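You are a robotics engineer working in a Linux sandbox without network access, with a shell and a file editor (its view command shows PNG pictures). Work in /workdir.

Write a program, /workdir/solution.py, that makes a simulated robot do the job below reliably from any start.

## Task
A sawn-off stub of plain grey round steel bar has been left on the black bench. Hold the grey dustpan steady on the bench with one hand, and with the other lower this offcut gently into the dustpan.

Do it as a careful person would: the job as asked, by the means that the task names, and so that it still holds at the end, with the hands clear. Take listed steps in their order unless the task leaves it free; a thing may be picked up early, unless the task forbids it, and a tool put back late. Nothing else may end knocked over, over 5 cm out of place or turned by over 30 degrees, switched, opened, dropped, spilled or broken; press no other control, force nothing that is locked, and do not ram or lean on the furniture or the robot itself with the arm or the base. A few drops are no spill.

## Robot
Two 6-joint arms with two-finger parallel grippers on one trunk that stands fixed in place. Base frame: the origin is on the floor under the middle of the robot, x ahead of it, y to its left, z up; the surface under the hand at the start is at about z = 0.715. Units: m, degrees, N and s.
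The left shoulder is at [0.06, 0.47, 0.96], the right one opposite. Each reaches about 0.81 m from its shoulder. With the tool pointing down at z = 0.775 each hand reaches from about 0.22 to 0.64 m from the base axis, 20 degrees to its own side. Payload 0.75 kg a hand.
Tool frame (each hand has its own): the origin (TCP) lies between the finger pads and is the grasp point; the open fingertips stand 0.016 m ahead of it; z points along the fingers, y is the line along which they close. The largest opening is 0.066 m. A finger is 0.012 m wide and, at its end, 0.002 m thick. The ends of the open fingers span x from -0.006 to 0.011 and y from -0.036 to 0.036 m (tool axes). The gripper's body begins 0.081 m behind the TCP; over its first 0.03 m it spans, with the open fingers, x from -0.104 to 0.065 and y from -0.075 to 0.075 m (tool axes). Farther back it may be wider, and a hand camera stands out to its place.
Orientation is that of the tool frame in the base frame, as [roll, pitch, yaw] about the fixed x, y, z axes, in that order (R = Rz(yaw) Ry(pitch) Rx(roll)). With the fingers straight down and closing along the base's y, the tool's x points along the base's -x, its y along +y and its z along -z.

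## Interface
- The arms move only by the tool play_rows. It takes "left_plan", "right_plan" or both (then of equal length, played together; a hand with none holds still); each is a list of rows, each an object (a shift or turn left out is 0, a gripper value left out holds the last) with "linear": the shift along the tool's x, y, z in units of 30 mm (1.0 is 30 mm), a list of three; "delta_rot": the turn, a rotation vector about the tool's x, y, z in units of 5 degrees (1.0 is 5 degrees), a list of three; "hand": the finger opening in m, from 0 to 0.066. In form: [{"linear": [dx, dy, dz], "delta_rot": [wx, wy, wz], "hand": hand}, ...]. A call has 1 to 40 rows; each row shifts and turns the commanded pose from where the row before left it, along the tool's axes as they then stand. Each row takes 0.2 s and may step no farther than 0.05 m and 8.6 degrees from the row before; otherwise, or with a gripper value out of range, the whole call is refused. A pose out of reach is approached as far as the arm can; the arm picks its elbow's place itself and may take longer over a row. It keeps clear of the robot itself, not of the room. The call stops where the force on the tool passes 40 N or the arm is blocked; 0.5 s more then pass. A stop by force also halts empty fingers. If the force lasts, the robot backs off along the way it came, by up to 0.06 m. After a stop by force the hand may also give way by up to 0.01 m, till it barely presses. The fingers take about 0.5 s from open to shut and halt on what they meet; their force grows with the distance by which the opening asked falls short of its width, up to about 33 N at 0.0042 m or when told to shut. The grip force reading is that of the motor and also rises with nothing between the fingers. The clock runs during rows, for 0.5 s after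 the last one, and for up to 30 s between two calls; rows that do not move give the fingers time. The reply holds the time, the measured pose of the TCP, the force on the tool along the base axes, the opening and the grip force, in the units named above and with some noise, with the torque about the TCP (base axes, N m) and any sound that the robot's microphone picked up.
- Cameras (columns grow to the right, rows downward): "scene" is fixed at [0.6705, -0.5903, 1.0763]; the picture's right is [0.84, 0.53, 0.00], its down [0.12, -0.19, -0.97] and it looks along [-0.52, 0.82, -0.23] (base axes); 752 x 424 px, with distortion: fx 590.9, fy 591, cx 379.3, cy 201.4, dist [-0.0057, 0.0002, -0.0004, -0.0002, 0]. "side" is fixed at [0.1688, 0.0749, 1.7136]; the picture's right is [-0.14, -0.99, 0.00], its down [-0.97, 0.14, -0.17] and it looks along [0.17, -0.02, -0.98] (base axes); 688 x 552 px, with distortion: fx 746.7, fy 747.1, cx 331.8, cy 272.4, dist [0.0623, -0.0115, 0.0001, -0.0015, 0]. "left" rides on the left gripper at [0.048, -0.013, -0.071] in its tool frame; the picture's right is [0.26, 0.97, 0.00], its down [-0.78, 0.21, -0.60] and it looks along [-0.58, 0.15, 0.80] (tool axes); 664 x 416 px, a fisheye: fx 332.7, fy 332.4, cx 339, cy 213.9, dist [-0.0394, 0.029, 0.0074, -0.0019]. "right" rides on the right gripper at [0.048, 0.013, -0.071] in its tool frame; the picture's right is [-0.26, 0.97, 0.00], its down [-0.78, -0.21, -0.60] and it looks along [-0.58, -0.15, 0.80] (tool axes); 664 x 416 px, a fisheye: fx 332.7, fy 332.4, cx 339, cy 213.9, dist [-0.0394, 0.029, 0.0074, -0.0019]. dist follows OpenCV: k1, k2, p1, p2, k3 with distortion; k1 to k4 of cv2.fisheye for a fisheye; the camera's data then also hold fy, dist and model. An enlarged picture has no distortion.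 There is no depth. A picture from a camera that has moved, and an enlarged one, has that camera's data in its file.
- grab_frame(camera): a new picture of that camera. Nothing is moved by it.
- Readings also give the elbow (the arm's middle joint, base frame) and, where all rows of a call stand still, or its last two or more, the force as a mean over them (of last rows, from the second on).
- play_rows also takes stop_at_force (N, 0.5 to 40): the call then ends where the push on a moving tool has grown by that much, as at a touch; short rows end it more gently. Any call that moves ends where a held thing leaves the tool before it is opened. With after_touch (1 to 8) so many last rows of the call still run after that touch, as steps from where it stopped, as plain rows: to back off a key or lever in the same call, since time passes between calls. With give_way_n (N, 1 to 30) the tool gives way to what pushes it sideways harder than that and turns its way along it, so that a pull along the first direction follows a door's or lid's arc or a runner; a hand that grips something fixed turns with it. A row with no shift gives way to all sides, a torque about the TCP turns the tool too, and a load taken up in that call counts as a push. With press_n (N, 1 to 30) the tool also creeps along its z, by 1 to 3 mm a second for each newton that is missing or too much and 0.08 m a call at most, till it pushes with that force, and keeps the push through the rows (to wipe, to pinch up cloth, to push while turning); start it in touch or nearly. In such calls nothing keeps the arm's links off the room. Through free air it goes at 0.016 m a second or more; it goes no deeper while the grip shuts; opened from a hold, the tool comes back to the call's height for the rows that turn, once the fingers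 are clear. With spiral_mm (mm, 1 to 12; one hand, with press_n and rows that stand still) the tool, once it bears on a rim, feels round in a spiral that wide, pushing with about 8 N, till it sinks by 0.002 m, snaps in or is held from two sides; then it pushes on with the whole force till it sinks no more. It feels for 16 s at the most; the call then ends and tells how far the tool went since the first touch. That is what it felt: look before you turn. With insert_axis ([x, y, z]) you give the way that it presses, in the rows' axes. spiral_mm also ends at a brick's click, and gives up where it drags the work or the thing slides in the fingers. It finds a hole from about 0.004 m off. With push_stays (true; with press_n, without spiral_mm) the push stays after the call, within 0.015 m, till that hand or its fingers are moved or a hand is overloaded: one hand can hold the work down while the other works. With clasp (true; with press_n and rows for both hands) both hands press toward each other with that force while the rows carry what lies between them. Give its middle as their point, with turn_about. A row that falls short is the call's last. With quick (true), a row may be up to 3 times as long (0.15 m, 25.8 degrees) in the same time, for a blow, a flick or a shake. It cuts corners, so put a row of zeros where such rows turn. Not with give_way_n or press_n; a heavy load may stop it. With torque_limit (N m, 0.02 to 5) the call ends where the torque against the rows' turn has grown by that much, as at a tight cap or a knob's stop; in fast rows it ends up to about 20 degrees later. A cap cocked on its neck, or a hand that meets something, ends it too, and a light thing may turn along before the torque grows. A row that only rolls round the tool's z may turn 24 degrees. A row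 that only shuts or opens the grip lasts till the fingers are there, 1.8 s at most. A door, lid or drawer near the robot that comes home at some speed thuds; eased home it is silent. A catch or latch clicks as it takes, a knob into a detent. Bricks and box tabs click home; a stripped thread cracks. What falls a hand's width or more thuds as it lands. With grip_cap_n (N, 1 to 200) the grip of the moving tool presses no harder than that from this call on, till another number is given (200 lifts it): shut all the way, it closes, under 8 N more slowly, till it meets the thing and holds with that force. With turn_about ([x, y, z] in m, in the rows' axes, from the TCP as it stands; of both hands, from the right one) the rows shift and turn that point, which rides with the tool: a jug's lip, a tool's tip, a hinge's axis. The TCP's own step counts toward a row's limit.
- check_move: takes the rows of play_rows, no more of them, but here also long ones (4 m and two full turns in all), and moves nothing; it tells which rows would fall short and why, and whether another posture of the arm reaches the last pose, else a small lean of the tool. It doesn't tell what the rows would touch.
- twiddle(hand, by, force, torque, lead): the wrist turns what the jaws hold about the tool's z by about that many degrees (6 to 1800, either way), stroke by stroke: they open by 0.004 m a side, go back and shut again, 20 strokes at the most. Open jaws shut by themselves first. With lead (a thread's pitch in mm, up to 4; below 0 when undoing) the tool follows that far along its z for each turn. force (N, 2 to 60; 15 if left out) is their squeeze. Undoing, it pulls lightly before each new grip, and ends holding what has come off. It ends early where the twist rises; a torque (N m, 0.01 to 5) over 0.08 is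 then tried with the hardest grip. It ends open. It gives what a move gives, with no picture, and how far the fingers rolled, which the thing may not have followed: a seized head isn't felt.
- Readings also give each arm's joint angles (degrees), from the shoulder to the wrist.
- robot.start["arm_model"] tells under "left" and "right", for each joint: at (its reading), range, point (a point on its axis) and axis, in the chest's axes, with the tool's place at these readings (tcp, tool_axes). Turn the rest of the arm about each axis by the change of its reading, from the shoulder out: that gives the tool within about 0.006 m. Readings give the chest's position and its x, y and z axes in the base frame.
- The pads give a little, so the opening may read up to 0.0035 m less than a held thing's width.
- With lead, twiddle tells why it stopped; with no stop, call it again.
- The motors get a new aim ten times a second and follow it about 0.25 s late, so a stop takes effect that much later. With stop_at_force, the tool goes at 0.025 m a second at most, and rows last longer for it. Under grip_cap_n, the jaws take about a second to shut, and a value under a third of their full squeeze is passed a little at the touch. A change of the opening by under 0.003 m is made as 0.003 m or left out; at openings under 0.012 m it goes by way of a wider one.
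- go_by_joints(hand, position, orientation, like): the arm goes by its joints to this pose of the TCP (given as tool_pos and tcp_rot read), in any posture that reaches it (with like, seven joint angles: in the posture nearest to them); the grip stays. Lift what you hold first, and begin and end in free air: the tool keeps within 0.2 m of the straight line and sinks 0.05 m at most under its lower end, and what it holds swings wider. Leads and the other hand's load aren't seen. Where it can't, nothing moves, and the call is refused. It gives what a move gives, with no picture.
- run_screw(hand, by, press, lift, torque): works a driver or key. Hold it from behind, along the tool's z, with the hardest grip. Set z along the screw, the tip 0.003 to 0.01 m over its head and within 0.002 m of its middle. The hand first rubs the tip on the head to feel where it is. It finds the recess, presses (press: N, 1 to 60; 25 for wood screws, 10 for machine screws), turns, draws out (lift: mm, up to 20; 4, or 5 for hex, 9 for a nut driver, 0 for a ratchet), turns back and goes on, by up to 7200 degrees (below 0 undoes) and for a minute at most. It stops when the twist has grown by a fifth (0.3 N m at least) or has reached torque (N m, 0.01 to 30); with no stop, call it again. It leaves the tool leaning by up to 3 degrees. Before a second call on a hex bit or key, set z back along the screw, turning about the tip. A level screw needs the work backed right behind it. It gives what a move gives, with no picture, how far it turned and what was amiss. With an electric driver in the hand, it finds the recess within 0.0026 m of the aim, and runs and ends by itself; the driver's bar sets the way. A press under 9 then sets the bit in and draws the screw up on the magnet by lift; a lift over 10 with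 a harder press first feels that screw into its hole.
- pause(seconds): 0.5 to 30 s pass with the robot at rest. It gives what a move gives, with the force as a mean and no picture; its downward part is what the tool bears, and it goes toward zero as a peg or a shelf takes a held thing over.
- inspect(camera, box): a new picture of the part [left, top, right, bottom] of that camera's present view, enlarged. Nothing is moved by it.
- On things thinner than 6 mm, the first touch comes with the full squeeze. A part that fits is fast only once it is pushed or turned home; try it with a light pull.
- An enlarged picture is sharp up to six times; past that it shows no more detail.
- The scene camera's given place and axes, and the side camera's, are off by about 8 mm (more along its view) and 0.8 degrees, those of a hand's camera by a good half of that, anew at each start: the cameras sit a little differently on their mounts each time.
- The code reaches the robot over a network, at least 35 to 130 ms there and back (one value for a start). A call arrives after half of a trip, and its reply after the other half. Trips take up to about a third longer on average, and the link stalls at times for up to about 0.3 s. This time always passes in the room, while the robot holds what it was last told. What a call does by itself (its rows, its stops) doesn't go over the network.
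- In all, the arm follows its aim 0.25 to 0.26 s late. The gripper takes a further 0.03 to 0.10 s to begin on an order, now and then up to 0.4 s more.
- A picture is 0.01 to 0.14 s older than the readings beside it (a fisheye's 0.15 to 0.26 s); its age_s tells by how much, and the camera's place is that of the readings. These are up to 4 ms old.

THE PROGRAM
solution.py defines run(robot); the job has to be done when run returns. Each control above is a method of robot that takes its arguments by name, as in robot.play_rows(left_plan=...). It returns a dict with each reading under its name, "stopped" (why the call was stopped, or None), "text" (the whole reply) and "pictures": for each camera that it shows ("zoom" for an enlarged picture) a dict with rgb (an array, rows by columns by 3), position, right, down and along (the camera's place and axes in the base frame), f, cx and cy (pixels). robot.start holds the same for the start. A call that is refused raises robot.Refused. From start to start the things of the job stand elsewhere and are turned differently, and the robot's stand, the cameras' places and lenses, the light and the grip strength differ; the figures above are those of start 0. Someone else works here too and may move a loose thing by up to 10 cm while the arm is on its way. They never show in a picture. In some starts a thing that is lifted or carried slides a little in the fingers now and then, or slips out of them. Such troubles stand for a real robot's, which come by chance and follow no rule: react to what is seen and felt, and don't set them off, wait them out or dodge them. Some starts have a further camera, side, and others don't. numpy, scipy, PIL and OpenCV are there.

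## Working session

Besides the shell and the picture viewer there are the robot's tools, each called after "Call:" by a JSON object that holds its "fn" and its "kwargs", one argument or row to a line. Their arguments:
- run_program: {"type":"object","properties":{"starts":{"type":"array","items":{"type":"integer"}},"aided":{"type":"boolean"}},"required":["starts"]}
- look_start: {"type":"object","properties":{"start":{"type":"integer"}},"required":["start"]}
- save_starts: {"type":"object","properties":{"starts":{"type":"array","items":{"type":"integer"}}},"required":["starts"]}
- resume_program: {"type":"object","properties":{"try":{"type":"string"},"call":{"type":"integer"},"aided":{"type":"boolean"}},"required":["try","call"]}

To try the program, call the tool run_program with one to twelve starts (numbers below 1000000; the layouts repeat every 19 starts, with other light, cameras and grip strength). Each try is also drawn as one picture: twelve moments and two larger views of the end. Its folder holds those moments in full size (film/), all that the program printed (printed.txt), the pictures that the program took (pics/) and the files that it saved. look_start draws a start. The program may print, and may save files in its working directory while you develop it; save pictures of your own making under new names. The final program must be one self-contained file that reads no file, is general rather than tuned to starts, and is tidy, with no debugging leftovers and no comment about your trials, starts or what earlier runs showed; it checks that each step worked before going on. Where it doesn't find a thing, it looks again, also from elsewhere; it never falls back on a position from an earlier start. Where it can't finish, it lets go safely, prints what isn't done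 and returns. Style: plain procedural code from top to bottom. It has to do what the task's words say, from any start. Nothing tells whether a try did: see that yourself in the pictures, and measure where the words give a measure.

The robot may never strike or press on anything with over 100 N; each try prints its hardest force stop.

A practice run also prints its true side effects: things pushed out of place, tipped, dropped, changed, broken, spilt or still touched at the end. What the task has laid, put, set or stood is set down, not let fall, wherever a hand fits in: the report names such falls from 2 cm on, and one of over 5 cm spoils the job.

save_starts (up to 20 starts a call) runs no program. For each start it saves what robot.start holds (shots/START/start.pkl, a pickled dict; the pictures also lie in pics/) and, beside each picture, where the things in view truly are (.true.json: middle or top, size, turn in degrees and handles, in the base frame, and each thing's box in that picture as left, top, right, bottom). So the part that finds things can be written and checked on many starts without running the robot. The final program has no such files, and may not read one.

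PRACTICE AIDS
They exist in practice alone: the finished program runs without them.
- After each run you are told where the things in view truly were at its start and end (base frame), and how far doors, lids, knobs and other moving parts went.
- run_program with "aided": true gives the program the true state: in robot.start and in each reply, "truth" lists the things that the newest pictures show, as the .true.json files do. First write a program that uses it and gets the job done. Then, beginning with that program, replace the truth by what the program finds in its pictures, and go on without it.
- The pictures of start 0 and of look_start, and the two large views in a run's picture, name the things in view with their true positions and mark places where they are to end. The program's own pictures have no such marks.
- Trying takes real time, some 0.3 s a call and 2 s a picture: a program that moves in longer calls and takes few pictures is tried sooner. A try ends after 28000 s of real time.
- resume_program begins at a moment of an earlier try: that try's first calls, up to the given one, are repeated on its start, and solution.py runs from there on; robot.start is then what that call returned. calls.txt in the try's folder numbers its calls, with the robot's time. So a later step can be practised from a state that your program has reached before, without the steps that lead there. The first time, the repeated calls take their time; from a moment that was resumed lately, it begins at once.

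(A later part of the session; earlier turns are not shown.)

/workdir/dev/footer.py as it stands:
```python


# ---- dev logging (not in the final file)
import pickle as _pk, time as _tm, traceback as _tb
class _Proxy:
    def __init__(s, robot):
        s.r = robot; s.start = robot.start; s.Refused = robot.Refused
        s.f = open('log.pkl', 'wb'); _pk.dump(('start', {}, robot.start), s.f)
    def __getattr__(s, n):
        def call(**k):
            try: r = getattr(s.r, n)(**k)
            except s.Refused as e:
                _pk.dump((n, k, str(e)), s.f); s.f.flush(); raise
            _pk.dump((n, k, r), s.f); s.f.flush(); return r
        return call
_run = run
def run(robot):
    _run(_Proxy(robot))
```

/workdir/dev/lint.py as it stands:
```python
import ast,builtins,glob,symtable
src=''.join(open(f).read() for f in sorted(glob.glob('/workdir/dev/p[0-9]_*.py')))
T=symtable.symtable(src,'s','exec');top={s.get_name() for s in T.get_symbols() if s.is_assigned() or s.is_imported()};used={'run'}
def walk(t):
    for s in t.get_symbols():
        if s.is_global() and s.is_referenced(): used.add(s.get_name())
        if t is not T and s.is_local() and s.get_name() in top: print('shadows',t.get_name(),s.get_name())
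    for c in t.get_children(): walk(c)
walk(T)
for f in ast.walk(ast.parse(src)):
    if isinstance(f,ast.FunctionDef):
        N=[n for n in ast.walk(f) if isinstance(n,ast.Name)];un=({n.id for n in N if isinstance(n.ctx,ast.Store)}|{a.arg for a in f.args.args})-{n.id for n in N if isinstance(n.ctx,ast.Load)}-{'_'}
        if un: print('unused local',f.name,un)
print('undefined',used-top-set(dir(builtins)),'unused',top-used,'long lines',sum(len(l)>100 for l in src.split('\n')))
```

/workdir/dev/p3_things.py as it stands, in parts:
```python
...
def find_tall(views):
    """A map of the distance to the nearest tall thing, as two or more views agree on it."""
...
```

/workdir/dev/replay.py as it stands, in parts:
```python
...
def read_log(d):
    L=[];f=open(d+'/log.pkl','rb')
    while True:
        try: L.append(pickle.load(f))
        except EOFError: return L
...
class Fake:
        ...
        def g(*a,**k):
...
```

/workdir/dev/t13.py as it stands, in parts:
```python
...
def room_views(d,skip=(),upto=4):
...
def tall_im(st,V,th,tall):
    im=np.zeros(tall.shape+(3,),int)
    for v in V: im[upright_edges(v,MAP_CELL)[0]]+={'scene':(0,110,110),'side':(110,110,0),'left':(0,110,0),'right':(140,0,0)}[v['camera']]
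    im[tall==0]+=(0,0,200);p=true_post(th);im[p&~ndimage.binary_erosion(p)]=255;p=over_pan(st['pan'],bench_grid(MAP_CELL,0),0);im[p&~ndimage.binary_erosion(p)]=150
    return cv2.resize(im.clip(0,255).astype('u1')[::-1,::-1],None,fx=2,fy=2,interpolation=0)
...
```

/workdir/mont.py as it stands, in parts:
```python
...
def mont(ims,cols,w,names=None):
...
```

Call:
{"fn": "run_program", "kwargs": {
  "starts": [34,27,28,29,32],
  "aided": true
}}

```text
start 34: the program ran to its end; ended at 165 s after 85 calls; force stops 0; side effects: none; picture: runs/013_start34/film.png
truly, at the start (base frame, m): dustpan middle [0.42, 0.08, 0.747], turned 80.0 degrees; steel blank middle [0.392, -0.174, 0.745], turned 33.0 degrees; flanged bushing middle [0.517, -0.194, 0.732], turned -90.0 degrees; flanged bushing middle [0.517, -0.245, 0.732], turned -50.0 degrees; pocket tray middle [0.492, -0.27, 0.723], turned -90.0 degrees; flanged bushing middle [0.517, -0.295, 0.732], turned -10.0 degrees; marker pen middle [0.622, -0.26, 0.724], turned -82.0 degrees
truly, at the end (base frame, m): dustpan middle [0.42, 0.079, 0.747], turned 80.0 degrees; steel blank middle [0.404, 0.096, 0.748], turned -24.0 degrees; flanged bushing middle [0.517, -0.194, 0.732], turned -90.0 degrees; pocket tray middle [0.492, -0.27, 0.723], turned -90.0 degrees; flanged bushing middle [0.517, -0.245, 0.732], turned -50.0 degrees; flanged bushing middle [0.517, -0.295, 0.732], turned -10.0 degrees
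truly, parts that move: bench scale tare button slides from 0 (shut) to 2 (open) mm: -0 at the start, -0 to -0 on the way, -0 at the end
Setback: the dustpan was not gripped.
A move was stopped in row 4 (right hand): the held thing left the tool
Setback: the offcut was not lowered into the dustpan.
Done: the offcut was lowered into the dustpan and is seen there.

start 27: the program ran to its end; ended at 151 s after 75 calls; force stops 0; side effects: none; picture: runs/013_start27/film.png
truly, at the start (base frame, m): dustpan middle [0.366, 0.185, 0.747], turned -68.0 degrees; steel blank middle [0.232, -0.153, 0.745], turned 79.0 degrees; flanged bushing middle [0.465, -0.194, 0.732], turned -90.0 degrees; flanged bushing middle [0.465, -0.245, 0.732], turned -50.0 degrees; pocket tray middle [0.44, -0.27, 0.723], turned -90.0 degrees; flanged bushing middle [0.465, -0.295, 0.732], turned -10.0 degrees; marker pen middle [0.57, -0.26, 0.724], turned -82.0 degrees
truly, at the end (base frame, m): dustpan middle [0.362, 0.184, 0.747], turned -68.0 degrees; steel blank middle [0.342, 0.105, 0.749], turned -3.0 degrees; flanged bushing middle [0.465, -0.295, 0.732], turned -10.0 degrees; pocket tray middle [0.44, -0.27, 0.723], turned -90.0 degrees; flanged bushing middle [0.465, -0.245, 0.732], turned -50.0 degrees; bench scale tare button middle [0.409, -0.565, 0.734], slid to -0.0 (shut 0.0, open 0.002); bench scale middle [0.495, -0.51, 0.724], turned -90.0 degrees; flanged bushing middle [0.465, -0.194, 0.732], turned -90.0 degrees; marker pen middle [0.57, -0.26, 0.724], turned -82.0 degrees; hex key middle [0.63, -0.28, 0.717], turned -102.0 degrees; gauge lifting lever middle [0.735, -0.543, 0.9], turned to 0.0 degrees (shut 0.0, open 60.0)
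truly, parts that move: bench scale tare button slides from 0 (shut) to 2 (open) mm: -0 at the start, -0 to -0 on the way, -0 at the end; gauge lifting lever turns from 0 (shut) to 60 (open) degrees: 0 at the start, 0 to 0 on the way, 0 at the end
Setback: the dustpan was not gripped.
Done: the offcut was lowered into the dustpan and is seen there.

start 28: the program ran to its end; ended at 181 s after 95 calls; force stops 0; side effects: none; picture: runs/013_start28/film.png
truly, at the start (base frame, m): dustpan middle [0.41, 0.216, 0.747], turned -97.0 degrees; steel blank middle [0.307, -0.156, 0.745], turned 56.0 degrees; flanged bushing middle [0.491, -0.094, 0.732], turned -90.0 degrees; flanged bushing middle [0.491, -0.145, 0.732], turned -50.0 degrees; pocket tray middle [0.466, -0.17, 0.723], turned -90.0 degrees; flanged bushing middle [0.491, -0.195, 0.732], turned -10.0 degrees; marker pen middle [0.596, -0.16, 0.724], turned -82.0 degrees; hex key middle [0.656, -0.18, 0.717], turned -102.0 degrees
truly, at the end (base frame, m): dustpan middle [0.412, 0.216, 0.747], turned -97.0 degrees; steel blank middle [0.346, 0.157, 0.741], turned -10.0 degrees; pocket tray middle [0.466, -0.17, 0.723], turned -90.0 degrees; flanged bushing middle [0.491, -0.145, 0.732], turned -50.0 degrees; flanged bushing middle [0.491, -0.094, 0.732], turned -90.0 degrees; flanged bushing middle [0.491, -0.195, 0.732], turned -10.0 degrees; marker pen middle [0.596, -0.16, 0.724], turned -82.0 degrees; bench scale tare button middle [0.435, -0.465, 0.734], slid to -0.0 (shut 0.0, open 0.002); bench scale middle [0.521, -0.41, 0.724], turned -90.0 degrees; hex key middle [0.656, -0.18, 0.717], turned -102.0 degrees
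truly, parts that move: bench scale tare button slides from 0 (shut) to 2 (open) mm: -0 at the start, -0 to -0 on the way, -0 at the end; gauge lifting lever turns from 0 (shut) to 60 (open) degrees: 0 at the start, 0 to 0 on the way, 0 at the end
Setback: the dustpan was not gripped.
A move was stopped in row 10 (right hand): the held thing left the tool
Setback: the offcut was not lowered into the dustpan.
Done: the offcut was lowered into the dustpan and is seen there.

start 29: the program ran to its end; ended at 151 s after 77 calls; force stops 0; side effects: none; picture: runs/013_start29/film.png
truly, at the start (base frame, m): dustpan middle [0.382, 0.123, 0.747], turned 112.0 degrees; steel blank middle [0.307, -0.176, 0.745], turned 81.0 degrees; flanged bushing middle [0.479, -0.144, 0.732], turned -90.0 degrees; flanged bushing middle [0.479, -0.195, 0.732], turned -50.0 degrees; pocket tray middle [0.454, -0.22, 0.723], turned -90.0 degrees; flanged bushing middle [0.479, -0.245, 0.732], turned -10.0 degrees; marker pen middle [0.584, -0.21, 0.724], turned -82.0 degrees; hex key middle [0.644, -0.23, 0.717], turned -102.0 degrees
truly, at the end (base frame, m): dustpan middle [0.382, 0.123, 0.747], turned 112.0 degrees; steel blank middle [0.315, 0.138, 0.749], turned 25.0 degrees; flanged bushing middle [0.479, -0.144, 0.732], turned -90.0 degrees; pocket tray middle [0.454, -0.22, 0.723], turned -90.0 degrees; flanged bushing middle [0.479, -0.195, 0.732], turned -50.0 degrees; flanged bushing middle [0.479, -0.245, 0.732], turned -10.0 degrees; marker pen middle [0.584, -0.21, 0.724], turned -82.0 degrees
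truly, parts that move: bench scale tare button slides from 0 (shut) to 2 (open) mm: -0 at the start, -0 to -0 on the way, -0 at the end; gauge lifting lever turns from 0 (shut) to 60 (open) degrees: 0 at the start, 0 to 0 on the way, 0 at the end
Setback: the dustpan was not gripped.
Setback: the offcut was not gripped.
Done: the offcut was lowered into the dustpan and is seen there.

start 32: the program ran to its end; ended at 172 s after 79 calls; force stops 0; side effects: none; picture: runs/013_start32/film.png
truly, at the start (base frame, m): dustpan middle [0.355, -0.087, 0.747], turned 128.0 degrees; steel blank middle [0.215, -0.281, 0.745], turned -152.0 degrees; flanged bushing middle [0.217, -0.421, 0.732], turned -135.0 degrees; flanged bushing middle [0.181, -0.457, 0.732], turned -95.0 degrees; pocket tray middle [0.146, -0.457, 0.723], turned -135.0 degrees; flanged bushing middle [0.146, -0.492, 0.732], turned -55.0 degrees; marker pen middle [0.245, -0.542, 0.724], turned -127.0 degrees
truly, at the end (base frame, m): dustpan middle [0.354, -0.088, 0.747], turned 128.0 degrees; steel blank middle [0.306, -0.303, 0.745], turned -146.0 degrees; flanged bushing middle [0.217, -0.421, 0.732], turned -135.0 degrees; flanged bushing middle [0.181, -0.457, 0.732], turned -95.0 degrees; pocket tray middle [0.146, -0.457, 0.723], turned -135.0 degrees; flanged bushing middle [0.146, -0.492, 0.732], turned -55.0 degrees
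Setback: the dustpan was not gripped.
Setback: the offcut was not gripped.
Setback: the dustpan and the offcut cannot both be reached.
Setback: the dustpan and the offcut cannot both be reached.
Setback: the dustpan and the offcut cannot both be reached.
Setback: the dustpan and the offcut cannot both be reached.
Setback: the dustpan and the offcut cannot both be reached.
Setback: the dustpan and the offcut cannot both be reached.
Setback: the dustpan and the offcut cannot both be reached.
Setback: the dustpan and the offcut cannot both be reached.
Setback: the dustpan and the offcut cannot both be reached.
Not done: the offcut has not been lowered into the dustpan.
```

```bash
cd /workdir/dev; export OMP_NUM_THREADS=1; python3 brief.py '013_*' | cut -c1-150; Q=1 LO=40 HI=66 python3 replay.py 013_start28 | grep -v 'obs pan\|obs fing' | cut -c1-150; python3 - <<'EOF'
from t13 import *
d='/workdir/runs/013_start32'
st,V,th=room_views(d,['side']);ims=[cv2.resize(tall_im(st,V,th,find_tall(V)),(664,416))]
L=read_log(d)
for i in (0,):pass
G=[(i,k['camera'],r) for i,(n,k,r) in enumerate(L) if n=='grab_frame' and i>32 and k['camera']!='left']
for i,c,r in G[:5]: ims.append(cv2.resize(np.asarray(r['pictures'][c]['rgb'])[...,::-1].astype('u1'),(664,416)))
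cv2.imwrite('/workdir/v/b.jpg',mont(ims,3,600,['map']+['%d %s'%g[:2] for g in G[:5]]))
EOF
```

```text
013_start27  pan dz0 t0 [-4. -1.  0.] bar zmax 43 tmax 2 end [ 66. -48.] 0 l25.3/10N r44.2/33N
013_start28  pan dz0 t0 [2. 0. 0.] bar zmax 48 tmax 90 end [ 67. -58.] 90 l21.8/10N r43.9/33N [51  the held thing left the tool] r43.9/33N
013_start29  pan dz0 t0 [0. 0. 0.] bar zmax 61 tmax 3 end [39. 57.] 0 l2.7/11N r44.5/21N
013_start32  pan dz0 t0 [-1. -1.  0.] bar zmax 0 tmax 0 end [-140.  170.] 0 l3.0/11N
013_start34  pan dz0 t0 [ 0. -1.  0.] bar zmax 66 tmax 4 end [14. 19.] 0 l2.7/14N r44.5/33N [40  the held thing left the tool] r43.9/34N
48 fingers right (0.0,) 0.0439 32.9
48 PICK_BAR True t 95.3
50  load None 6.4,-0.2,9.5 lean 0.4,1.6 foot 31.7 inpan 384,-61 barE -4.8,1.6,0.3 tilt 1 foot 32
51 PRINT A move was stopped in row 10 (right hand): the held thing left the tool
51 CARRY_BAR None t 101.5
51 CARRY_BAR None t 101.5
52 fingers right (0.066,) 0.066 0.1
53 PRINT Setback: the offcut was not lowered into the dustpan.
56 find_pan True 0.6s 408,216,263 panE -3.7,0.1,-0.2 ri 0.93/0.54/0 sc 0.65/0.78/0 ri 0.96/0.54/0 sc 0.65/0.78/1
56 find_bar True 2.9s 333,-28,737 -0.2,-1.0,0.0 barE -4.7,1.0,-0.7 tilt 90 foot -2 ri 0.95/1.00/0 sc 0.72/1.00/0 other 0.49
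56 SURVEY True t 109.8
56 plan 0.1s cost 4.09 right hold -83,0,45,0,15,0 pick 77,38,0 spot 70,-60,26 83
64 fingers right (0.0,) 0.0439 32.7
64 PICK_BAR True t 126.3
66  load None 4.4,-0.2,4.1 lean -11.8,-56.1 foot 9.4 inpan 261,-48 barE -4.7,1.4,0.5 tilt 87 foot 6
```

View /workdir/v/b.jpg

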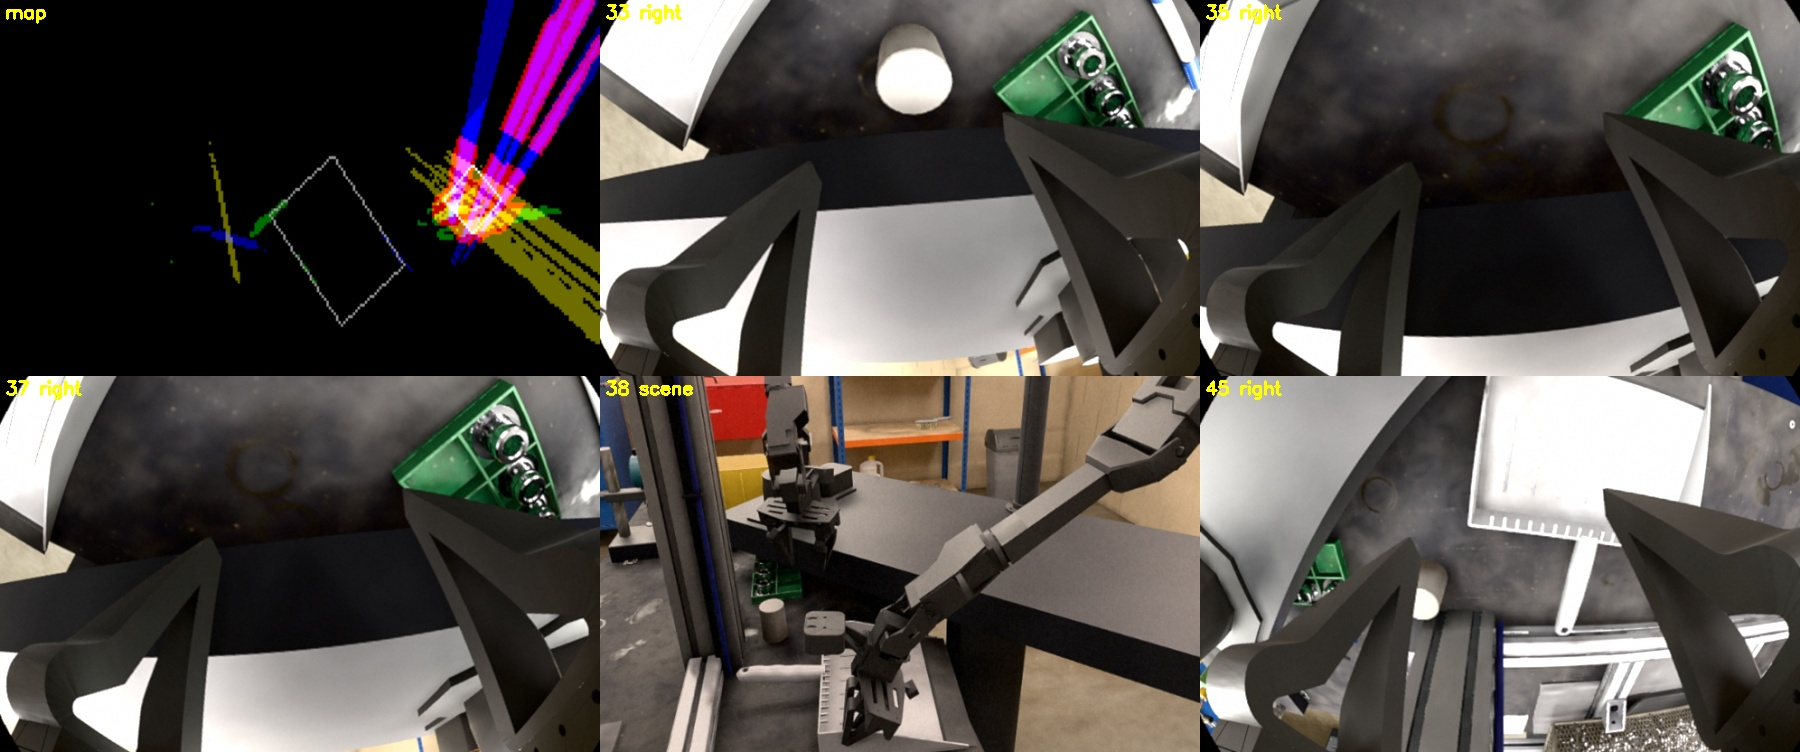

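```bash
cd /workdir/dev; cat build.sh; wc -l p*.py; cat p1_geometry.py
```

```text
#!/bin/bash
# build.sh [final]  -> /workdir/solution.py (dev build has the logging footer, plus optional extra file $2)
cd /workdir/dev
if [ "$1" = final ]; then cat p[0-9]_*.py > ../solution.py; else cat p[0-9]_*.py $2 footer.py > ../solution.py; fi
python3 -m py_compile ../solution.py && wc -l ../solution.py; rm -rf ../__pycache__
python3 lint.py
  232 p1_geometry.py
  301 p2_pictures.py
  210 p3_things.py
  203 p4_plan.py
  122 p5_motion.py
  206 p6_job.py
 1274 total
"""Hold the dustpan on the bench with one hand and lower the steel offcut into it with the other.

The dustpan and the offcut are found by fitting their outlines to the pictures. The two
grips are chosen together, so that the arms clear each other and whatever stands tall on
the bench. Each hand is steered to its grip by its own camera, and the offcut is let go only
after the dustpan has been felt to bear it. Lengths are in metres, angles in radians.
"""
import itertools

import cv2
import numpy as np
from scipy import ndimage
from scipy.spatial.transform import Rotation

HANDS = ("left", "right")
UP = np.array([0.0, 0.0, 1.0])
BENCH = 0.715
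AREA = (0.10, 0.75, -0.60, 0.65)  # x and y limits of the part of the bench that is searched
MAP_CELL = 0.005

# The offcut.
BAR_RADIUS, BAR_LENGTH = 0.0225, 0.060

# The dustpan, from the middle of its footprint, with x running from the handle to the lip.
PAN_BACK, PAN_KNEE, PAN_FLOOR_END, PAN_WALL_END = -0.0463, 0.0065, 0.1243, 0.156
PAN_HALF, PAN_RIM, PAN_FLOOR, PAN_WALL = 0.1225, 0.047, 0.004, 0.0035
HANDLE_ROOT, HANDLE_END = np.array([-0.05, 0.0, 0.042]), np.array([-0.16, 0.0, 0.0523])
HANDLE_RADIUS = 0.0116

# The robot.
OPEN, REACH = 0.066, 0.65
SHOULDER = {"left": np.array([0.06, 0.47, 0.96]), "right": np.array([0.06, -0.47, 0.96])}
UPPER_ARM, FOREARM, WRIST_TO_TCP = 0.306, 0.300, 0.200
PAD_MIDDLE = np.array([0.004, 0.0, 0.005])
DECK_LOW, DECK_HIGH = np.array([-0.30, -0.60, 0.780]), np.array([0.172, 0.60, 0.834])
ARM_RADII = np.array([0.010, 0.017, 0.024] * 2  # fingers
                     + [0.033, 0.033, 0.036, 0.017, 0.025, 0.033, 0.038, 0.038]  # gripper
                     + [0.044] * 3 + [0.032] * 4 + [0.055] * 2 + [0.035] * 5)  # arm
FINGER_BALLS = 6
STIFFNESS = 2600.0  # of an arm, up and down, in N/m

# What the pictures are to tell, six values each, and how far off these may be before they have:
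# the dustpan (x, y, yaw), the offcut on the bench and in the hand (middle and axis), the shift
# and turn of each camera and of a single picture, and the offsets of each arm's joints.
CAMERA_DOUBT = np.array([0.005, 0.005, 0.011, 0.010, 0.010, 0.010])
ARM_DOUBT = np.radians([1.2, 0.7, 0.8, 2.6, 1.7, 3.0])
DOUBTS = {"pan": np.array([0.012, 0.012, 0.06, 0, 0, 0]),
          "bar": np.array([0.008, 0.008, 0.001, 0.01, 0.01, 0.01]),
          "load": np.array([0.003, 0.001, 0.003, 0.06, 0.02, 0.06]),
          "picture": np.array([0.0006, 0.0006, 0.001, 0.002, 0.002, 0.003]),
          "scene camera": CAMERA_DOUBT, "side camera": CAMERA_DOUBT,
          "left camera": 0.55 * CAMERA_DOUBT, "right camera": 0.55 * CAMERA_DOUBT,
          "left arm": ARM_DOUBT, "right arm": ARM_DOUBT}
ARM_DRIFT = np.radians([0.2, 0.3, 0.4, 1.2, 0.8, 0.6])  # how the offsets change over a metre's way
LOAD_SAG = np.radians([0.1, 0.3, 0.4, 0.7, 0.7, 0.2])  # and under the offcut's weight
SURE = 1.0  # the support, summed over the views, at which a search ends

# How the job is done. A pose is (x, y, z, heading, pitch, roll); lookouts are the left hand's.
ROOM_LOOKOUT = np.array([0.29, 0.24, 1.04, -0.5, 0.35, 0.0])
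LOOKOUTS = np.array([[0.25, 0.20, 1.02, 0.0, -0.17, 0.0], [0.33, 0.36, 1.02, -1.3, 0.0, 0.0],
                     [0.26, 0.12, 0.95, 0.5, -0.1, 0.0]])
WAY_IN = 0.11  # a hand comes to its grip along its fingers from this far back
# For each look on the way in: how far back and how exactly to go next.
APPROACH = ((0.05, 0.003), (0.0, 0.003), (0.0, 0.0015))
CARRY_HEIGHT, CARRY_CLEARANCE = 0.028, 0.02
LIFT_SAG = 0.014  # how far a hand trails its command as it takes up the offcut's weight
PAN_SQUEEZE = 12.0  # N
MOST_STEPS = 12
BARRED = 100.0  # the cost of a pose that must not be taken


# ---------------------------------------------------------------- geometry

def unit(v):
    v = np.asarray(v, float)
    return v / (np.linalg.norm(v, axis=-1, keepdims=True) + 1e-12)


def dot(first, second):
    return (first * second).sum(-1)


def turn(vector):
    return cv2.Rodrigues(np.asarray(vector, float))[0]


def turn_vector(matrix):
    return Rotation.from_matrix(matrix).as_rotvec()


def wrap(angle):
    return (angle + np.pi) % (2 * np.pi) - np.pi


def tool_axes(poses):
    """The tool's axes in poses (x, y, z, heading, pitch, roll): the fingers point down with the
    back of the hand toward the heading, and then swing toward it by pitch and aside by roll."""
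    angles = np.reshape(poses, (-1, 6))[:, [3, 5, 4]] * [1, 1, -1]
    axes = Rotation.from_euler("ZXY", angles).as_matrix() * [-1, 1, -1]
    return axes.reshape(np.shape(poses)[:-1] + (3, 3))


def make_pose(hand, position, axes):
    heading, roll, pitch = Rotation.from_matrix(axes * [-1, 1, -1]).as_euler("ZXY")
    return unwound(hand, np.r_[position, heading, -pitch, roll])


def bearing(hand, points):
    return np.arctan2(points[..., 1] - SHOULDER[hand][1], points[..., 0] - SHOULDER[hand][0])


def unwound(hand, poses):
    """The poses with their headings within half a turn of the way that the arm points."""
    poses = np.array(poses, float)
    poses[..., 3] = bearing(hand, poses) + wrap(poses[..., 3] - bearing(hand, poses))
    return poses


def moved(poses, shift):
    poses = np.array(poses, float)
    poses[..., :3] += shift
    return poses


def backed(poses, distance):
    return moved(poses, -distance * tool_axes(poses)[..., 2])


def from_pan(pan, points):
    """Base coordinates of points in the frame of the dustpan at pan = (x, y, yaw)."""
    return np.asarray(points, float) @ turn(pan[2] * UP).T + [pan[0], pan[1], BENCH]


def to_pan(pan, points):
    return (np.asarray(points, float) - [pan[0], pan[1], BENCH]) @ turn(pan[2] * UP)


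def over_pan(pan, points, margin):
    """Whether points lie over the dustpan's floor, this far inside its edges."""
    x, y, _ = np.moveaxis(to_pan(pan, points), -1, 0)
    return (x > PAN_BACK + margin) & (x < PAN_FLOOR_END - margin) & (np.abs(y) < PAN_HALF - margin)


def wall_height(x):
    return np.interp(x, [PAN_KNEE, PAN_WALL_END], [PAN_RIM, PAN_FLOOR])


def pan_balls(pan):
    """Middles and radii of balls along the dustpan's rim and handle."""
    rim = [(x, side * PAN_HALF, wall_height(x) - 0.004) for side in (-1, 1)
           for x in np.linspace(PAN_BACK, PAN_WALL_END, 16)]
    rim += [(PAN_BACK + x, y, PAN_RIM - 0.004) for x in (0.002, 0.012)
            for y in np.linspace(-0.11, 0.11, 16)]
    handle = np.linspace(HANDLE_ROOT, HANDLE_END, 9)
    return from_pan(pan, np.vstack([rim, handle])), np.repeat([0.004, 0.013], [len(rim), 9])


def rim_gaps(pan, points):
    """Seen from above, how far points are from each ball on the dustpan's rim and handle."""
    middles, radii = pan_balls(pan)
    return np.linalg.norm(points[..., None, :2] - middles[:, :2], axis=-1) - radii


def arm_joints(hand, poses):
    """Places of the elbow and the wrist for poses of the tool."""
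    wrist = poses[..., :3] - WRIST_TO_TCP * tool_axes(poses)[..., 2]
    span = np.linalg.norm(wrist - SHOULDER[hand], axis=-1, keepdims=True)
    out = (wrist - SHOULDER[hand]) / span
    along = (UPPER_ARM ** 2 - FOREARM ** 2 + span ** 2) / (2 * span)
    above = np.sqrt(np.maximum(UPPER_ARM ** 2 - along ** 2, 0.0))
    return SHOULDER[hand] + along * out + above * unit(UP - out[..., 2:] * out), wrist


def arm_balls(hand, poses, opening=OPEN):
    """Middles of the balls that cover an arm; their radii are ARM_RADII."""
    fingers = [(x, side * (opening / 2 + y), z) for side in (-1, 1)
               for x, y, z in ((0.004, 0.003, 0.006), (0.002, 0.010, -0.020), (0.0, 0.018, -0.050))]
    camera = (0.050, -0.013 * np.sign(SHOULDER[hand][1]), -0.076)
    body = [(0.0, 0.043, -0.088), (0.0, -0.043, -0.088), (0.0, 0.0, -0.098), camera,
            (-0.045, 0.0, -0.120), (-0.085, 0.0, -0.118), (0.0, 0.0, -0.130), (0.0, 0.0, -0.165)]
    tool = np.array(fingers + body) @ np.swapaxes(tool_axes(poses), -1, -2) + poses[..., None, :3]
    elbow, wrist = (joint[..., None, :] for joint in arm_joints(hand, poses))
    steps = np.arange(7)[:, None] / 7
    return np.concatenate([tool, wrist + steps * (elbow - wrist),
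                           elbow + steps * (SHOULDER[hand] - elbow)], -2)


def joint_axes(hand, poses):
    """The directions of the axes of an arm's six joints."""
    elbow, wrist = arm_joints(hand, poses)
    level = unit(np.cross(UP, wrist - SHOULDER[hand]))
    forearm, fingers = unit(wrist - elbow), tool_axes(poses)[..., 2]
    return UP, level, level, forearm, unit(np.cross(forearm, fingers)), fingers


def read_tool(readings, hand):
    """The tool's place and axes as read, and how it shifts and turns with each joint."""
    position = np.array(readings[hand + "_tool_pos"], float)
    axes = Rotation.from_euler("xyz", readings[hand + "_tcp_rot"], degrees=True).as_matrix()
    pose = make_pose(hand, position, axes)
    joints = np.repeat([SHOULDER[hand], *arm_joints(hand, pose)], [2, 1, 3], 0)
    turning = np.array(joint_axes(hand, pose))
    return position, axes, np.cross(turning, position - joints), turning


def true_tool(reading, offsets):
    position, axes, shifting, turning = reading
    return position + offsets @ shifting, turn(offsets @ turning) @ axes


def pose_of(state, hand):
    """Where a hand is believed to be."""
    return make_pose(hand, *true_tool(read_tool(state["readings"], hand), state[hand + " arm"]))


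def opening_of(state, hand):
    return state["readings"][hand + "_gripper_width"]


def is_upright(bar):
    return abs(bar[5]) > 0.7


def half_height(bar):
    return BAR_LENGTH / 2 if is_upright(bar) else BAR_RADIUS


def held_bar(load, position, axes):
    """The middle and the axis of the offcut in a hand at this place."""
    return np.concatenate([position + axes @ load[:3], axes @ unit(load[3:])], -1)
```

```bash
cd /workdir/dev; cat p4_plan.py
```

```text
# ---------------------------------------------------------------- choosing poses

def pinch(gap, least, ample):
    """A cost of 0 for an ample gap, rising to 1 at the least one and to BARRED below it."""
    short = np.maximum((ample - gap) / (ample - least), 0)
    return short ** 2 + BARRED * (short > 1)


def degrees_about(first, second, axis):
    return np.degrees(np.arctan2(dot(np.cross(first, second), axis), dot(first, second)))


def joint_cost(hand, poses):
    """How near the poses bring the arm to full stretch, a joint's limit or a straight wrist."""
    elbow, wrist = arm_joints(hand, poses)
    _, _, level, forearm, hinge, fingers = joint_axes(hand, poses)
    bend, roll = degrees_about(forearm, fingers, hinge), degrees_about(level, hinge, forearm)
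    spin = degrees_about(hinge, tool_axes(poses)[..., 1], fingers)
    span = np.linalg.norm(wrist - SHOULDER[hand], axis=-1)
    return (pinch(-span, -0.590, -0.550) + pinch(span, 0.14, 0.20)
            + pinch(elbow[..., 2] - SHOULDER[hand][2], 0.055, 0.075)
            + pinch(bend, 12, 25) + pinch(-bend, -120, -110)
            + pinch(-np.abs(roll), -150, -90) + pinch(-np.abs(spin), -167, -145)
            + pinch(-np.degrees(np.abs(poses[..., 3] - bearing(hand, poses))), -170, -155))


def stretch_cost(hand, poses):
    """The cost of holding the offcut far out, where the joints' friction reads as a large force."""
    span = np.linalg.norm(arm_joints(hand, poses)[1] - SHOULDER[hand], axis=-1)
    return 1.5 * pinch(-span, -0.59, -0.52)


def ball_gap(middles, radii, others, other_radii):
    squares = ((middles ** 2).sum(-1)[..., None] + (others ** 2).sum(-1) - 2 * middles @ others.T)
    return (np.sqrt(np.abs(squares)) - radii[:, None] - other_radii).min((-1, -2))


def room_cost(room, hand, poses, opening=OPEN, at_pan=False):
    """The cost of poses by the joints and by how near the arm comes to what stands about."""
    balls = arm_balls(hand, poses, opening)
    deck = np.linalg.norm(balls - np.clip(balls, DECK_LOW, DECK_HIGH), axis=-1) - ARM_RADII
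    tall = map_value(room["tall"], balls) - ARM_RADII
    low = (balls[..., 2] - ARM_RADII - BENCH)[..., FINGER_BALLS:]
    cost = (joint_cost(hand, poses) + pinch(deck.min(-1), 0.004, 0.03)
            + 2 * pinch(tall.min(-1), 0.004, 0.05) + pinch(low.min(-1), 0.035, 0.06))
    if room["pan found"]:
        first = FINGER_BALLS if at_pan else 0
        gap = ball_gap(balls[..., first:, :], ARM_RADII[first:], *pan_balls(room["pan"]))
        cost = cost + pinch(gap, 0.002, 0.02)
    return cost


def arms_cost(hand, poses, other_pose, other_opening):
    others = arm_balls(other_hand(hand), other_pose, other_opening)
    return 2 * pinch(ball_gap(arm_balls(hand, poses), ARM_RADII, others, ARM_RADII), 0.012, 0.06)


def retry_cost(room, poses):
    """The cost of poses by how much they are like grips that have already failed."""
    return sum(np.exp(-(way_length(poses - failed) / 0.04) ** 2) for failed in room["failed"])


def other_hand(hand):
    return HANDS[hand == "left"]


def pads_at(hand, points, angles):
    """Poses with these angles that bring the middle of the finger pads to the points."""
    poses = unwound(hand, np.concatenate(np.broadcast_arrays(points, angles), -1))
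    return moved(poses, -tool_axes(poses) @ PAD_MIDDLE)


def pan_holds():
    """Ways to hold the dustpan, in its frame: the pads' place, the hand's angles, the thickness
    that is gripped and a cost. The handle comes first; a side wall serves where it can't."""
    holds = []
    for heading, pitch in itertools.product((0, np.pi), np.radians([-30, -15, 0, 15, 30])):
        for share, roll in itertools.product((0.3, 0.55), np.radians([-30, -15, 0, 15, 30])):
            point = HANDLE_ROOT + share * (HANDLE_END - HANDLE_ROOT)
            holds.append([*point, heading, pitch, roll, 2 * HANDLE_RADIUS,
                          0.5 * pitch ** 2 + 2 * roll ** 2 + 0.1 * share])
        for x, side in itertools.product((-0.005, 0.025, 0.055), (-1, 1)):
            holds.append([x, side * (PAN_HALF - PAN_WALL / 2), wall_height(x) - 0.009,
                          heading, pitch, 0, PAN_WALL, 1.0 + 0.5 * pitch ** 2 + 3 * x])
    return np.array(holds)


def hold_pose(hand, pan, holds):
    return pads_at(hand, from_pan(pan, holds[..., :3]), holds[..., 3:6] + [pan[2], 0, 0])


def grip_rise(bar):
    """How far above the offcut's middle the pads take it."""
    return 0.006 if is_upright(bar) else 0.0


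def pick_pose(hand, bar, angles):
    """Poses with these angles that take the offcut; along a lying one, with the nearest heading."""
    angles = np.array(angles, float)
    if not is_upright(bar):
        angles[..., 0] += wrap(2 * (np.arctan2(bar[4], bar[3]) - angles[..., 0])) / 2
    return pads_at(hand, bar[:3] + grip_rise(bar) * UP, angles)


def place_options(room, hand, pitch):
    """Poses, with this pitch, that set the offcut on the dustpan's floor, and their costs.
    A lying offcut is laid so that it could roll only toward the side walls."""
    pan, bar = room["pan"], room["bar"]
    height = PAN_FLOOR + grip_rise(bar) + half_height(bar)
    spots = np.array(list(itertools.product(np.linspace(0.01, 0.07, 5),
                                            np.linspace(-0.06, 0.06, 7), [height])))
    points = from_pan(pan, spots)
    if is_upright(bar):
        headings = bearing(hand, points.mean(0)) + np.radians(np.arange(-140, 141, 20))
    else:
        headings = pan[2] + np.array([0, np.pi])
    angles = np.array([(heading, pitch, 0) for heading in headings])
    off_middle = 0.4 * (((spots[:, :2] - [0.035, 0]) / [0.045, 0.07]) ** 2).sum(1)
    return pads_at(hand, points[:, None], angles).reshape(-1, 6), np.repeat(off_middle, len(angles))


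def approaches(poses):
    """The poses together with those just behind and just above them."""
    return np.stack([poses, backed(poses, WAY_IN / 2), backed(poses, WAY_IN), moved(poses, 0.05 * UP)])


def choose_plan(room, carrier, holds):
    """The cheapest way for one hand to hold the dustpan while the carrier brings the offcut."""
    holder = other_hand(carrier)
    hold_poses = hold_pose(holder, room["pan"], holds)
    ways_in = approaches(hold_poses)[:3]
    bar_gap = ball_gap(arm_balls(holder, hold_poses), ARM_RADII, room["bar"][:3][None], 0.035)
    hold_costs = (holds[:, 7] + pinch(bar_gap, 0.0, 0.03) + retry_cost(room, hold_poses)
                  + room_cost(room, holder, ways_in, at_pan=True).max(0))
    best = {"cost": BARRED}
    for pitch in np.radians([0, 10, -10, 18, -18, 25, 32, 38]):
        picks = pick_pose(carrier, room["bar"], [(np.radians(k), pitch, 0) for k in range(0, 360, 10)])
        places, place_costs = place_options(room, carrier, pitch)
        pick_costs = (room_cost(room, carrier, approaches(picks)).max(0) + 1.5 * pitch ** 2
                      + retry_cost(room, picks))
        place_costs += stretch_cost(carrier, places) + room_cost(room, carrier, approaches(places)).max(0)
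        for k in np.argsort(hold_costs):
            hopeful = hold_costs[k] + pick_costs.min() + place_costs < best["cost"]
            if not hopeful.any():
                break
            ends = places[hopeful]
            near_ends = moved(ends, 0.05 * UP + 0.08 * unit(room["bar"][:3] - ends[:, :3]))
            beside = [arms_cost(carrier, poses, hold_poses[k], holds[k, 6]).max(0) for poses in
                      (approaches(picks), np.concatenate([approaches(ends), [near_ends]]))]
            costs = (hold_costs[k] + (pick_costs + beside[0])[:, None] + place_costs[hopeful]
                     + beside[1] + 0.1 * (picks[:, None, 3] - ends[:, 3]) ** 2
                     + 0.05 * (ends[:, 3] - bearing(carrier, ends)) ** 2)
            i, j = np.unravel_index(costs.argmin(), costs.shape)
            if costs[i, j] < best["cost"]:
                spot = to_pan(room["pan"], ends[j, :3] + tool_axes(ends[j]) @ PAD_MIDDLE)
                best = {"cost": costs[i, j], "carrier": carrier, "holder": holder, "hold": holds[k],
                        "pick": picks[i, 3:], "spot": spot, "heading": ends[j, 3]}
    return best


def carry_height(room, points):
    """How high over the bench the offcut's foot has to be with its middle over these points."""
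    middles, radii = pan_balls(room["pan"])
    gaps = rim_gaps(room["pan"], points)
    tops = middles[:, 2] + radii - BENCH
    over_rim = (tops - np.maximum(gaps - BAR_RADIUS - 0.015, 0)).max(-1)
    over_clutter = 0.04 - np.maximum(map_value(room["clutter"], points) - BAR_RADIUS - 0.01, 0)
    return np.maximum(CARRY_HEIGHT, CARRY_CLEARANCE + np.maximum(over_rim, over_clutter))


def way_length(changes):
    return np.linalg.norm(changes * [1, 1, 1, 0.08, 0.15, 0.15], axis=-1)


def route(cost, start, goal, freedom=(1, 1, 1, 4, 1.5, 0)):
    """A cheap way to the goal, found by shifting two corners by less and less. Returns the
    corners with the goal, and the costs of poses along the way."""
    random = np.random.default_rng(0)
    best = np.linspace(start, goal, 4)
    for size in (0.12, 0.09, 0.06, 0.04, 0.02):
        tries = np.repeat(best[None], 60, 0)
        changes = random.normal(size=(59, 2, 6)) + random.normal(size=(59, 1, 6))
        tries[1:, 1:3] += 0.7 * size * changes * freedom
        legs = np.linspace(tries[:, :-1], tries[:, 1:], 10, axis=2)[:, :, 1:]
        lengths = way_length(np.diff(tries, axis=1))
        costs = cost(legs)
        choice = ((1 + costs.mean(-1)) * lengths).sum(-1).argmin()
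        best = tries[choice]
    return best[1:], costs[choice].ravel()


def passable(costs):
    """Whether a way ends free and, though it may start in a tight place, never enters one."""
    return costs[-1] < BARRED and (np.diff((costs >= BARRED).astype(int)) <= 0).all()


def line(start, end, step=0.03):
    """Poses from just after start to end, no more than a row apart."""
    turning = np.abs(end[3:] - start[3:]).sum() / np.radians(7) * min(0.03 / step, 2)
    count = int(max(np.linalg.norm(end[:3] - start[:3]) / step, turning)) + 1
    return np.linspace(start, end, count + 1)[1:]
```

```bash
cd /workdir/dev; cat p5_motion.py
```

```text
# ---------------------------------------------------------------- moving

def play(state, hand, rows, **options):
    """Plays rows and lets the arm come to rest. Tells whether it got through without a stop."""
    robot, rows = state["robot"], rows + [{}, {}]
    for first in range(0, len(rows), 40):
        try:
            state["readings"] = robot.play_rows(**{hand + "_plan": rows[first:first + 40]}, **options)
        except robot.Refused as refusal:
            print("A move was refused:", refusal)
            return False
        if state["readings"]["stopped"]:
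            print("A move was", state["readings"]["stopped"].split(";")[0])
            return False
    return True


def follow(state, hand, corners, step=0.025):
    """Moves a hand along straight lines through poses, by this much a row."""
    poses = [pose_of(state, hand)]
    for corner in corners:
        poses += list(line(poses[-1], corner, step))
    axes, changes = tool_axes(np.array(poses)), np.diff(poses, axis=0)
    axes = read_tool(state["readings"], hand)[1] @ axes[0].T @ axes
    loosen(state, hand + " arm", ARM_DRIFT * np.sqrt(way_length(changes).sum()))
    return play(state, hand, [{"linear": (change[:3] @ before / 0.03).tolist(),
                               "delta_rot": (np.degrees(turn_vector(before.T @ after)) / 5).tolist()}
                              for change, before, after in zip(changes, axes, axes[1:])])


def steer(state, hand, goal, tolerance):
    """Brings a hand slowly to a pose close by, and makes up for what friction holds back."""
    for _ in range(7):
        miss = goal - pose_of(state, hand)
        if np.linalg.norm(miss[:3]) < tolerance and np.abs(miss[3:]).max() < 0.03:
            break
        if not follow(state, hand, [goal], 0.01):
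            return False
    return np.linalg.norm((goal - pose_of(state, hand))[:3]) < tolerance + 0.005


def relax(state, hand):
    """Takes back the lift or push that friction holds up, after which the hand would creep."""
    for _ in range(3):
        push = state["readings"][hand + "_wrist_force"][2] + 1.5
        follow(state, hand, [moved(pose_of(state, hand), np.clip(push, -8, 8) / STIFFNESS * UP)])


def set_fingers(state, hand, opening, squeeze=200):
    play(state, hand, [{"hand": opening}, {}, {}], grip_cap_n=squeeze)
    return opening_of(state, hand)


def way_cost(state, hand, poses):
    """The cost of passing through poses while the other arm stays where it is."""
    other = other_hand(hand)
    return (room_cost(state, hand, poses)
            + arms_cost(hand, poses, pose_of(state, other), opening_of(state, other)))


def travel(state, hand, goal):
    """Takes an empty hand to a pose by a way that keeps well clear of everything."""
    def cost(poses):
        return way_cost(state, hand, poses) + pinch(poses[..., 2] - BENCH, 0.095, 0.14)

    corners, costs = route(cost, pose_of(state, hand), goal)
    return passable(costs) and follow(state, hand, corners)


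def let_go(state, hand):
    """Opens a hand and draws it back along its fingers, clear of what is on the bench."""
    if opening_of(state, hand) < OPEN - 0.003:
        set_fingers(state, hand, OPEN)
    pose = pose_of(state, hand)
    if pose[2] < BENCH + 0.11:
        follow(state, hand, [backed(pose, (BENCH + 0.125 - pose[2]) / np.cos(pose[4]))], 0.012)


# ---------------------------------------------------------------- looking

def look(state, camera):
    return view_of(state, camera, state["robot"].grab_frame(camera=camera)["pictures"][camera])


def fixed_cameras(state):
    return [camera for camera in ("scene", "side") if camera in state["robot"].start["pictures"]]


def go_to_lookout(state, lookout):
    """Takes the hands that hold nothing to a lookout, and returns their names."""
    poses = {"left": unwound("left", lookout), "right": unwound("right", lookout * [1, -1, 1, -1, 1, -1])}
    free = [state["hold"]["carrier"]] if state["hold"] else list(HANDS)
    for hand in [hand for hand in free if not travel(state, hand, poses[hand])]:
        travel(state, hand, poses[hand])
    return free


def learn_room(state):
    """Finds what stands tall on the bench: roughly before the hands move, then from a lookout."""
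    pictures = state["robot"].start["pictures"]
    views = [view_of(state, camera, pictures[camera]) for camera in fixed_cameras(state) + list(HANDS)]
    state["pan found"] = find_pan(state, views)
    state["tall"] = find_tall([placed(state, view) for view in views])
    for hand in go_to_lookout(state, ROOM_LOOKOUT):
        views.append(look(state, hand))
        if state["pan found"]:
            observe(state, views[-1], "pan")
    state["tall"] = find_tall([placed(state, view) for view in views])


def survey(state):
    """Looks for the dustpan and the offcut, from one lookout after another till both are found."""
    for lookout in LOOKOUTS:
        views = [look(state, camera) for camera in go_to_lookout(state, lookout) + fixed_cameras(state)]
        state["pan found"] = find_pan(state, views)
        if state["pan found"] and find_bar(state, views):
            state["clutter"] = find_clutter([placed(state, view) for view in views],
                                            state["pan"], state["bar"])
            return True
    return False
```

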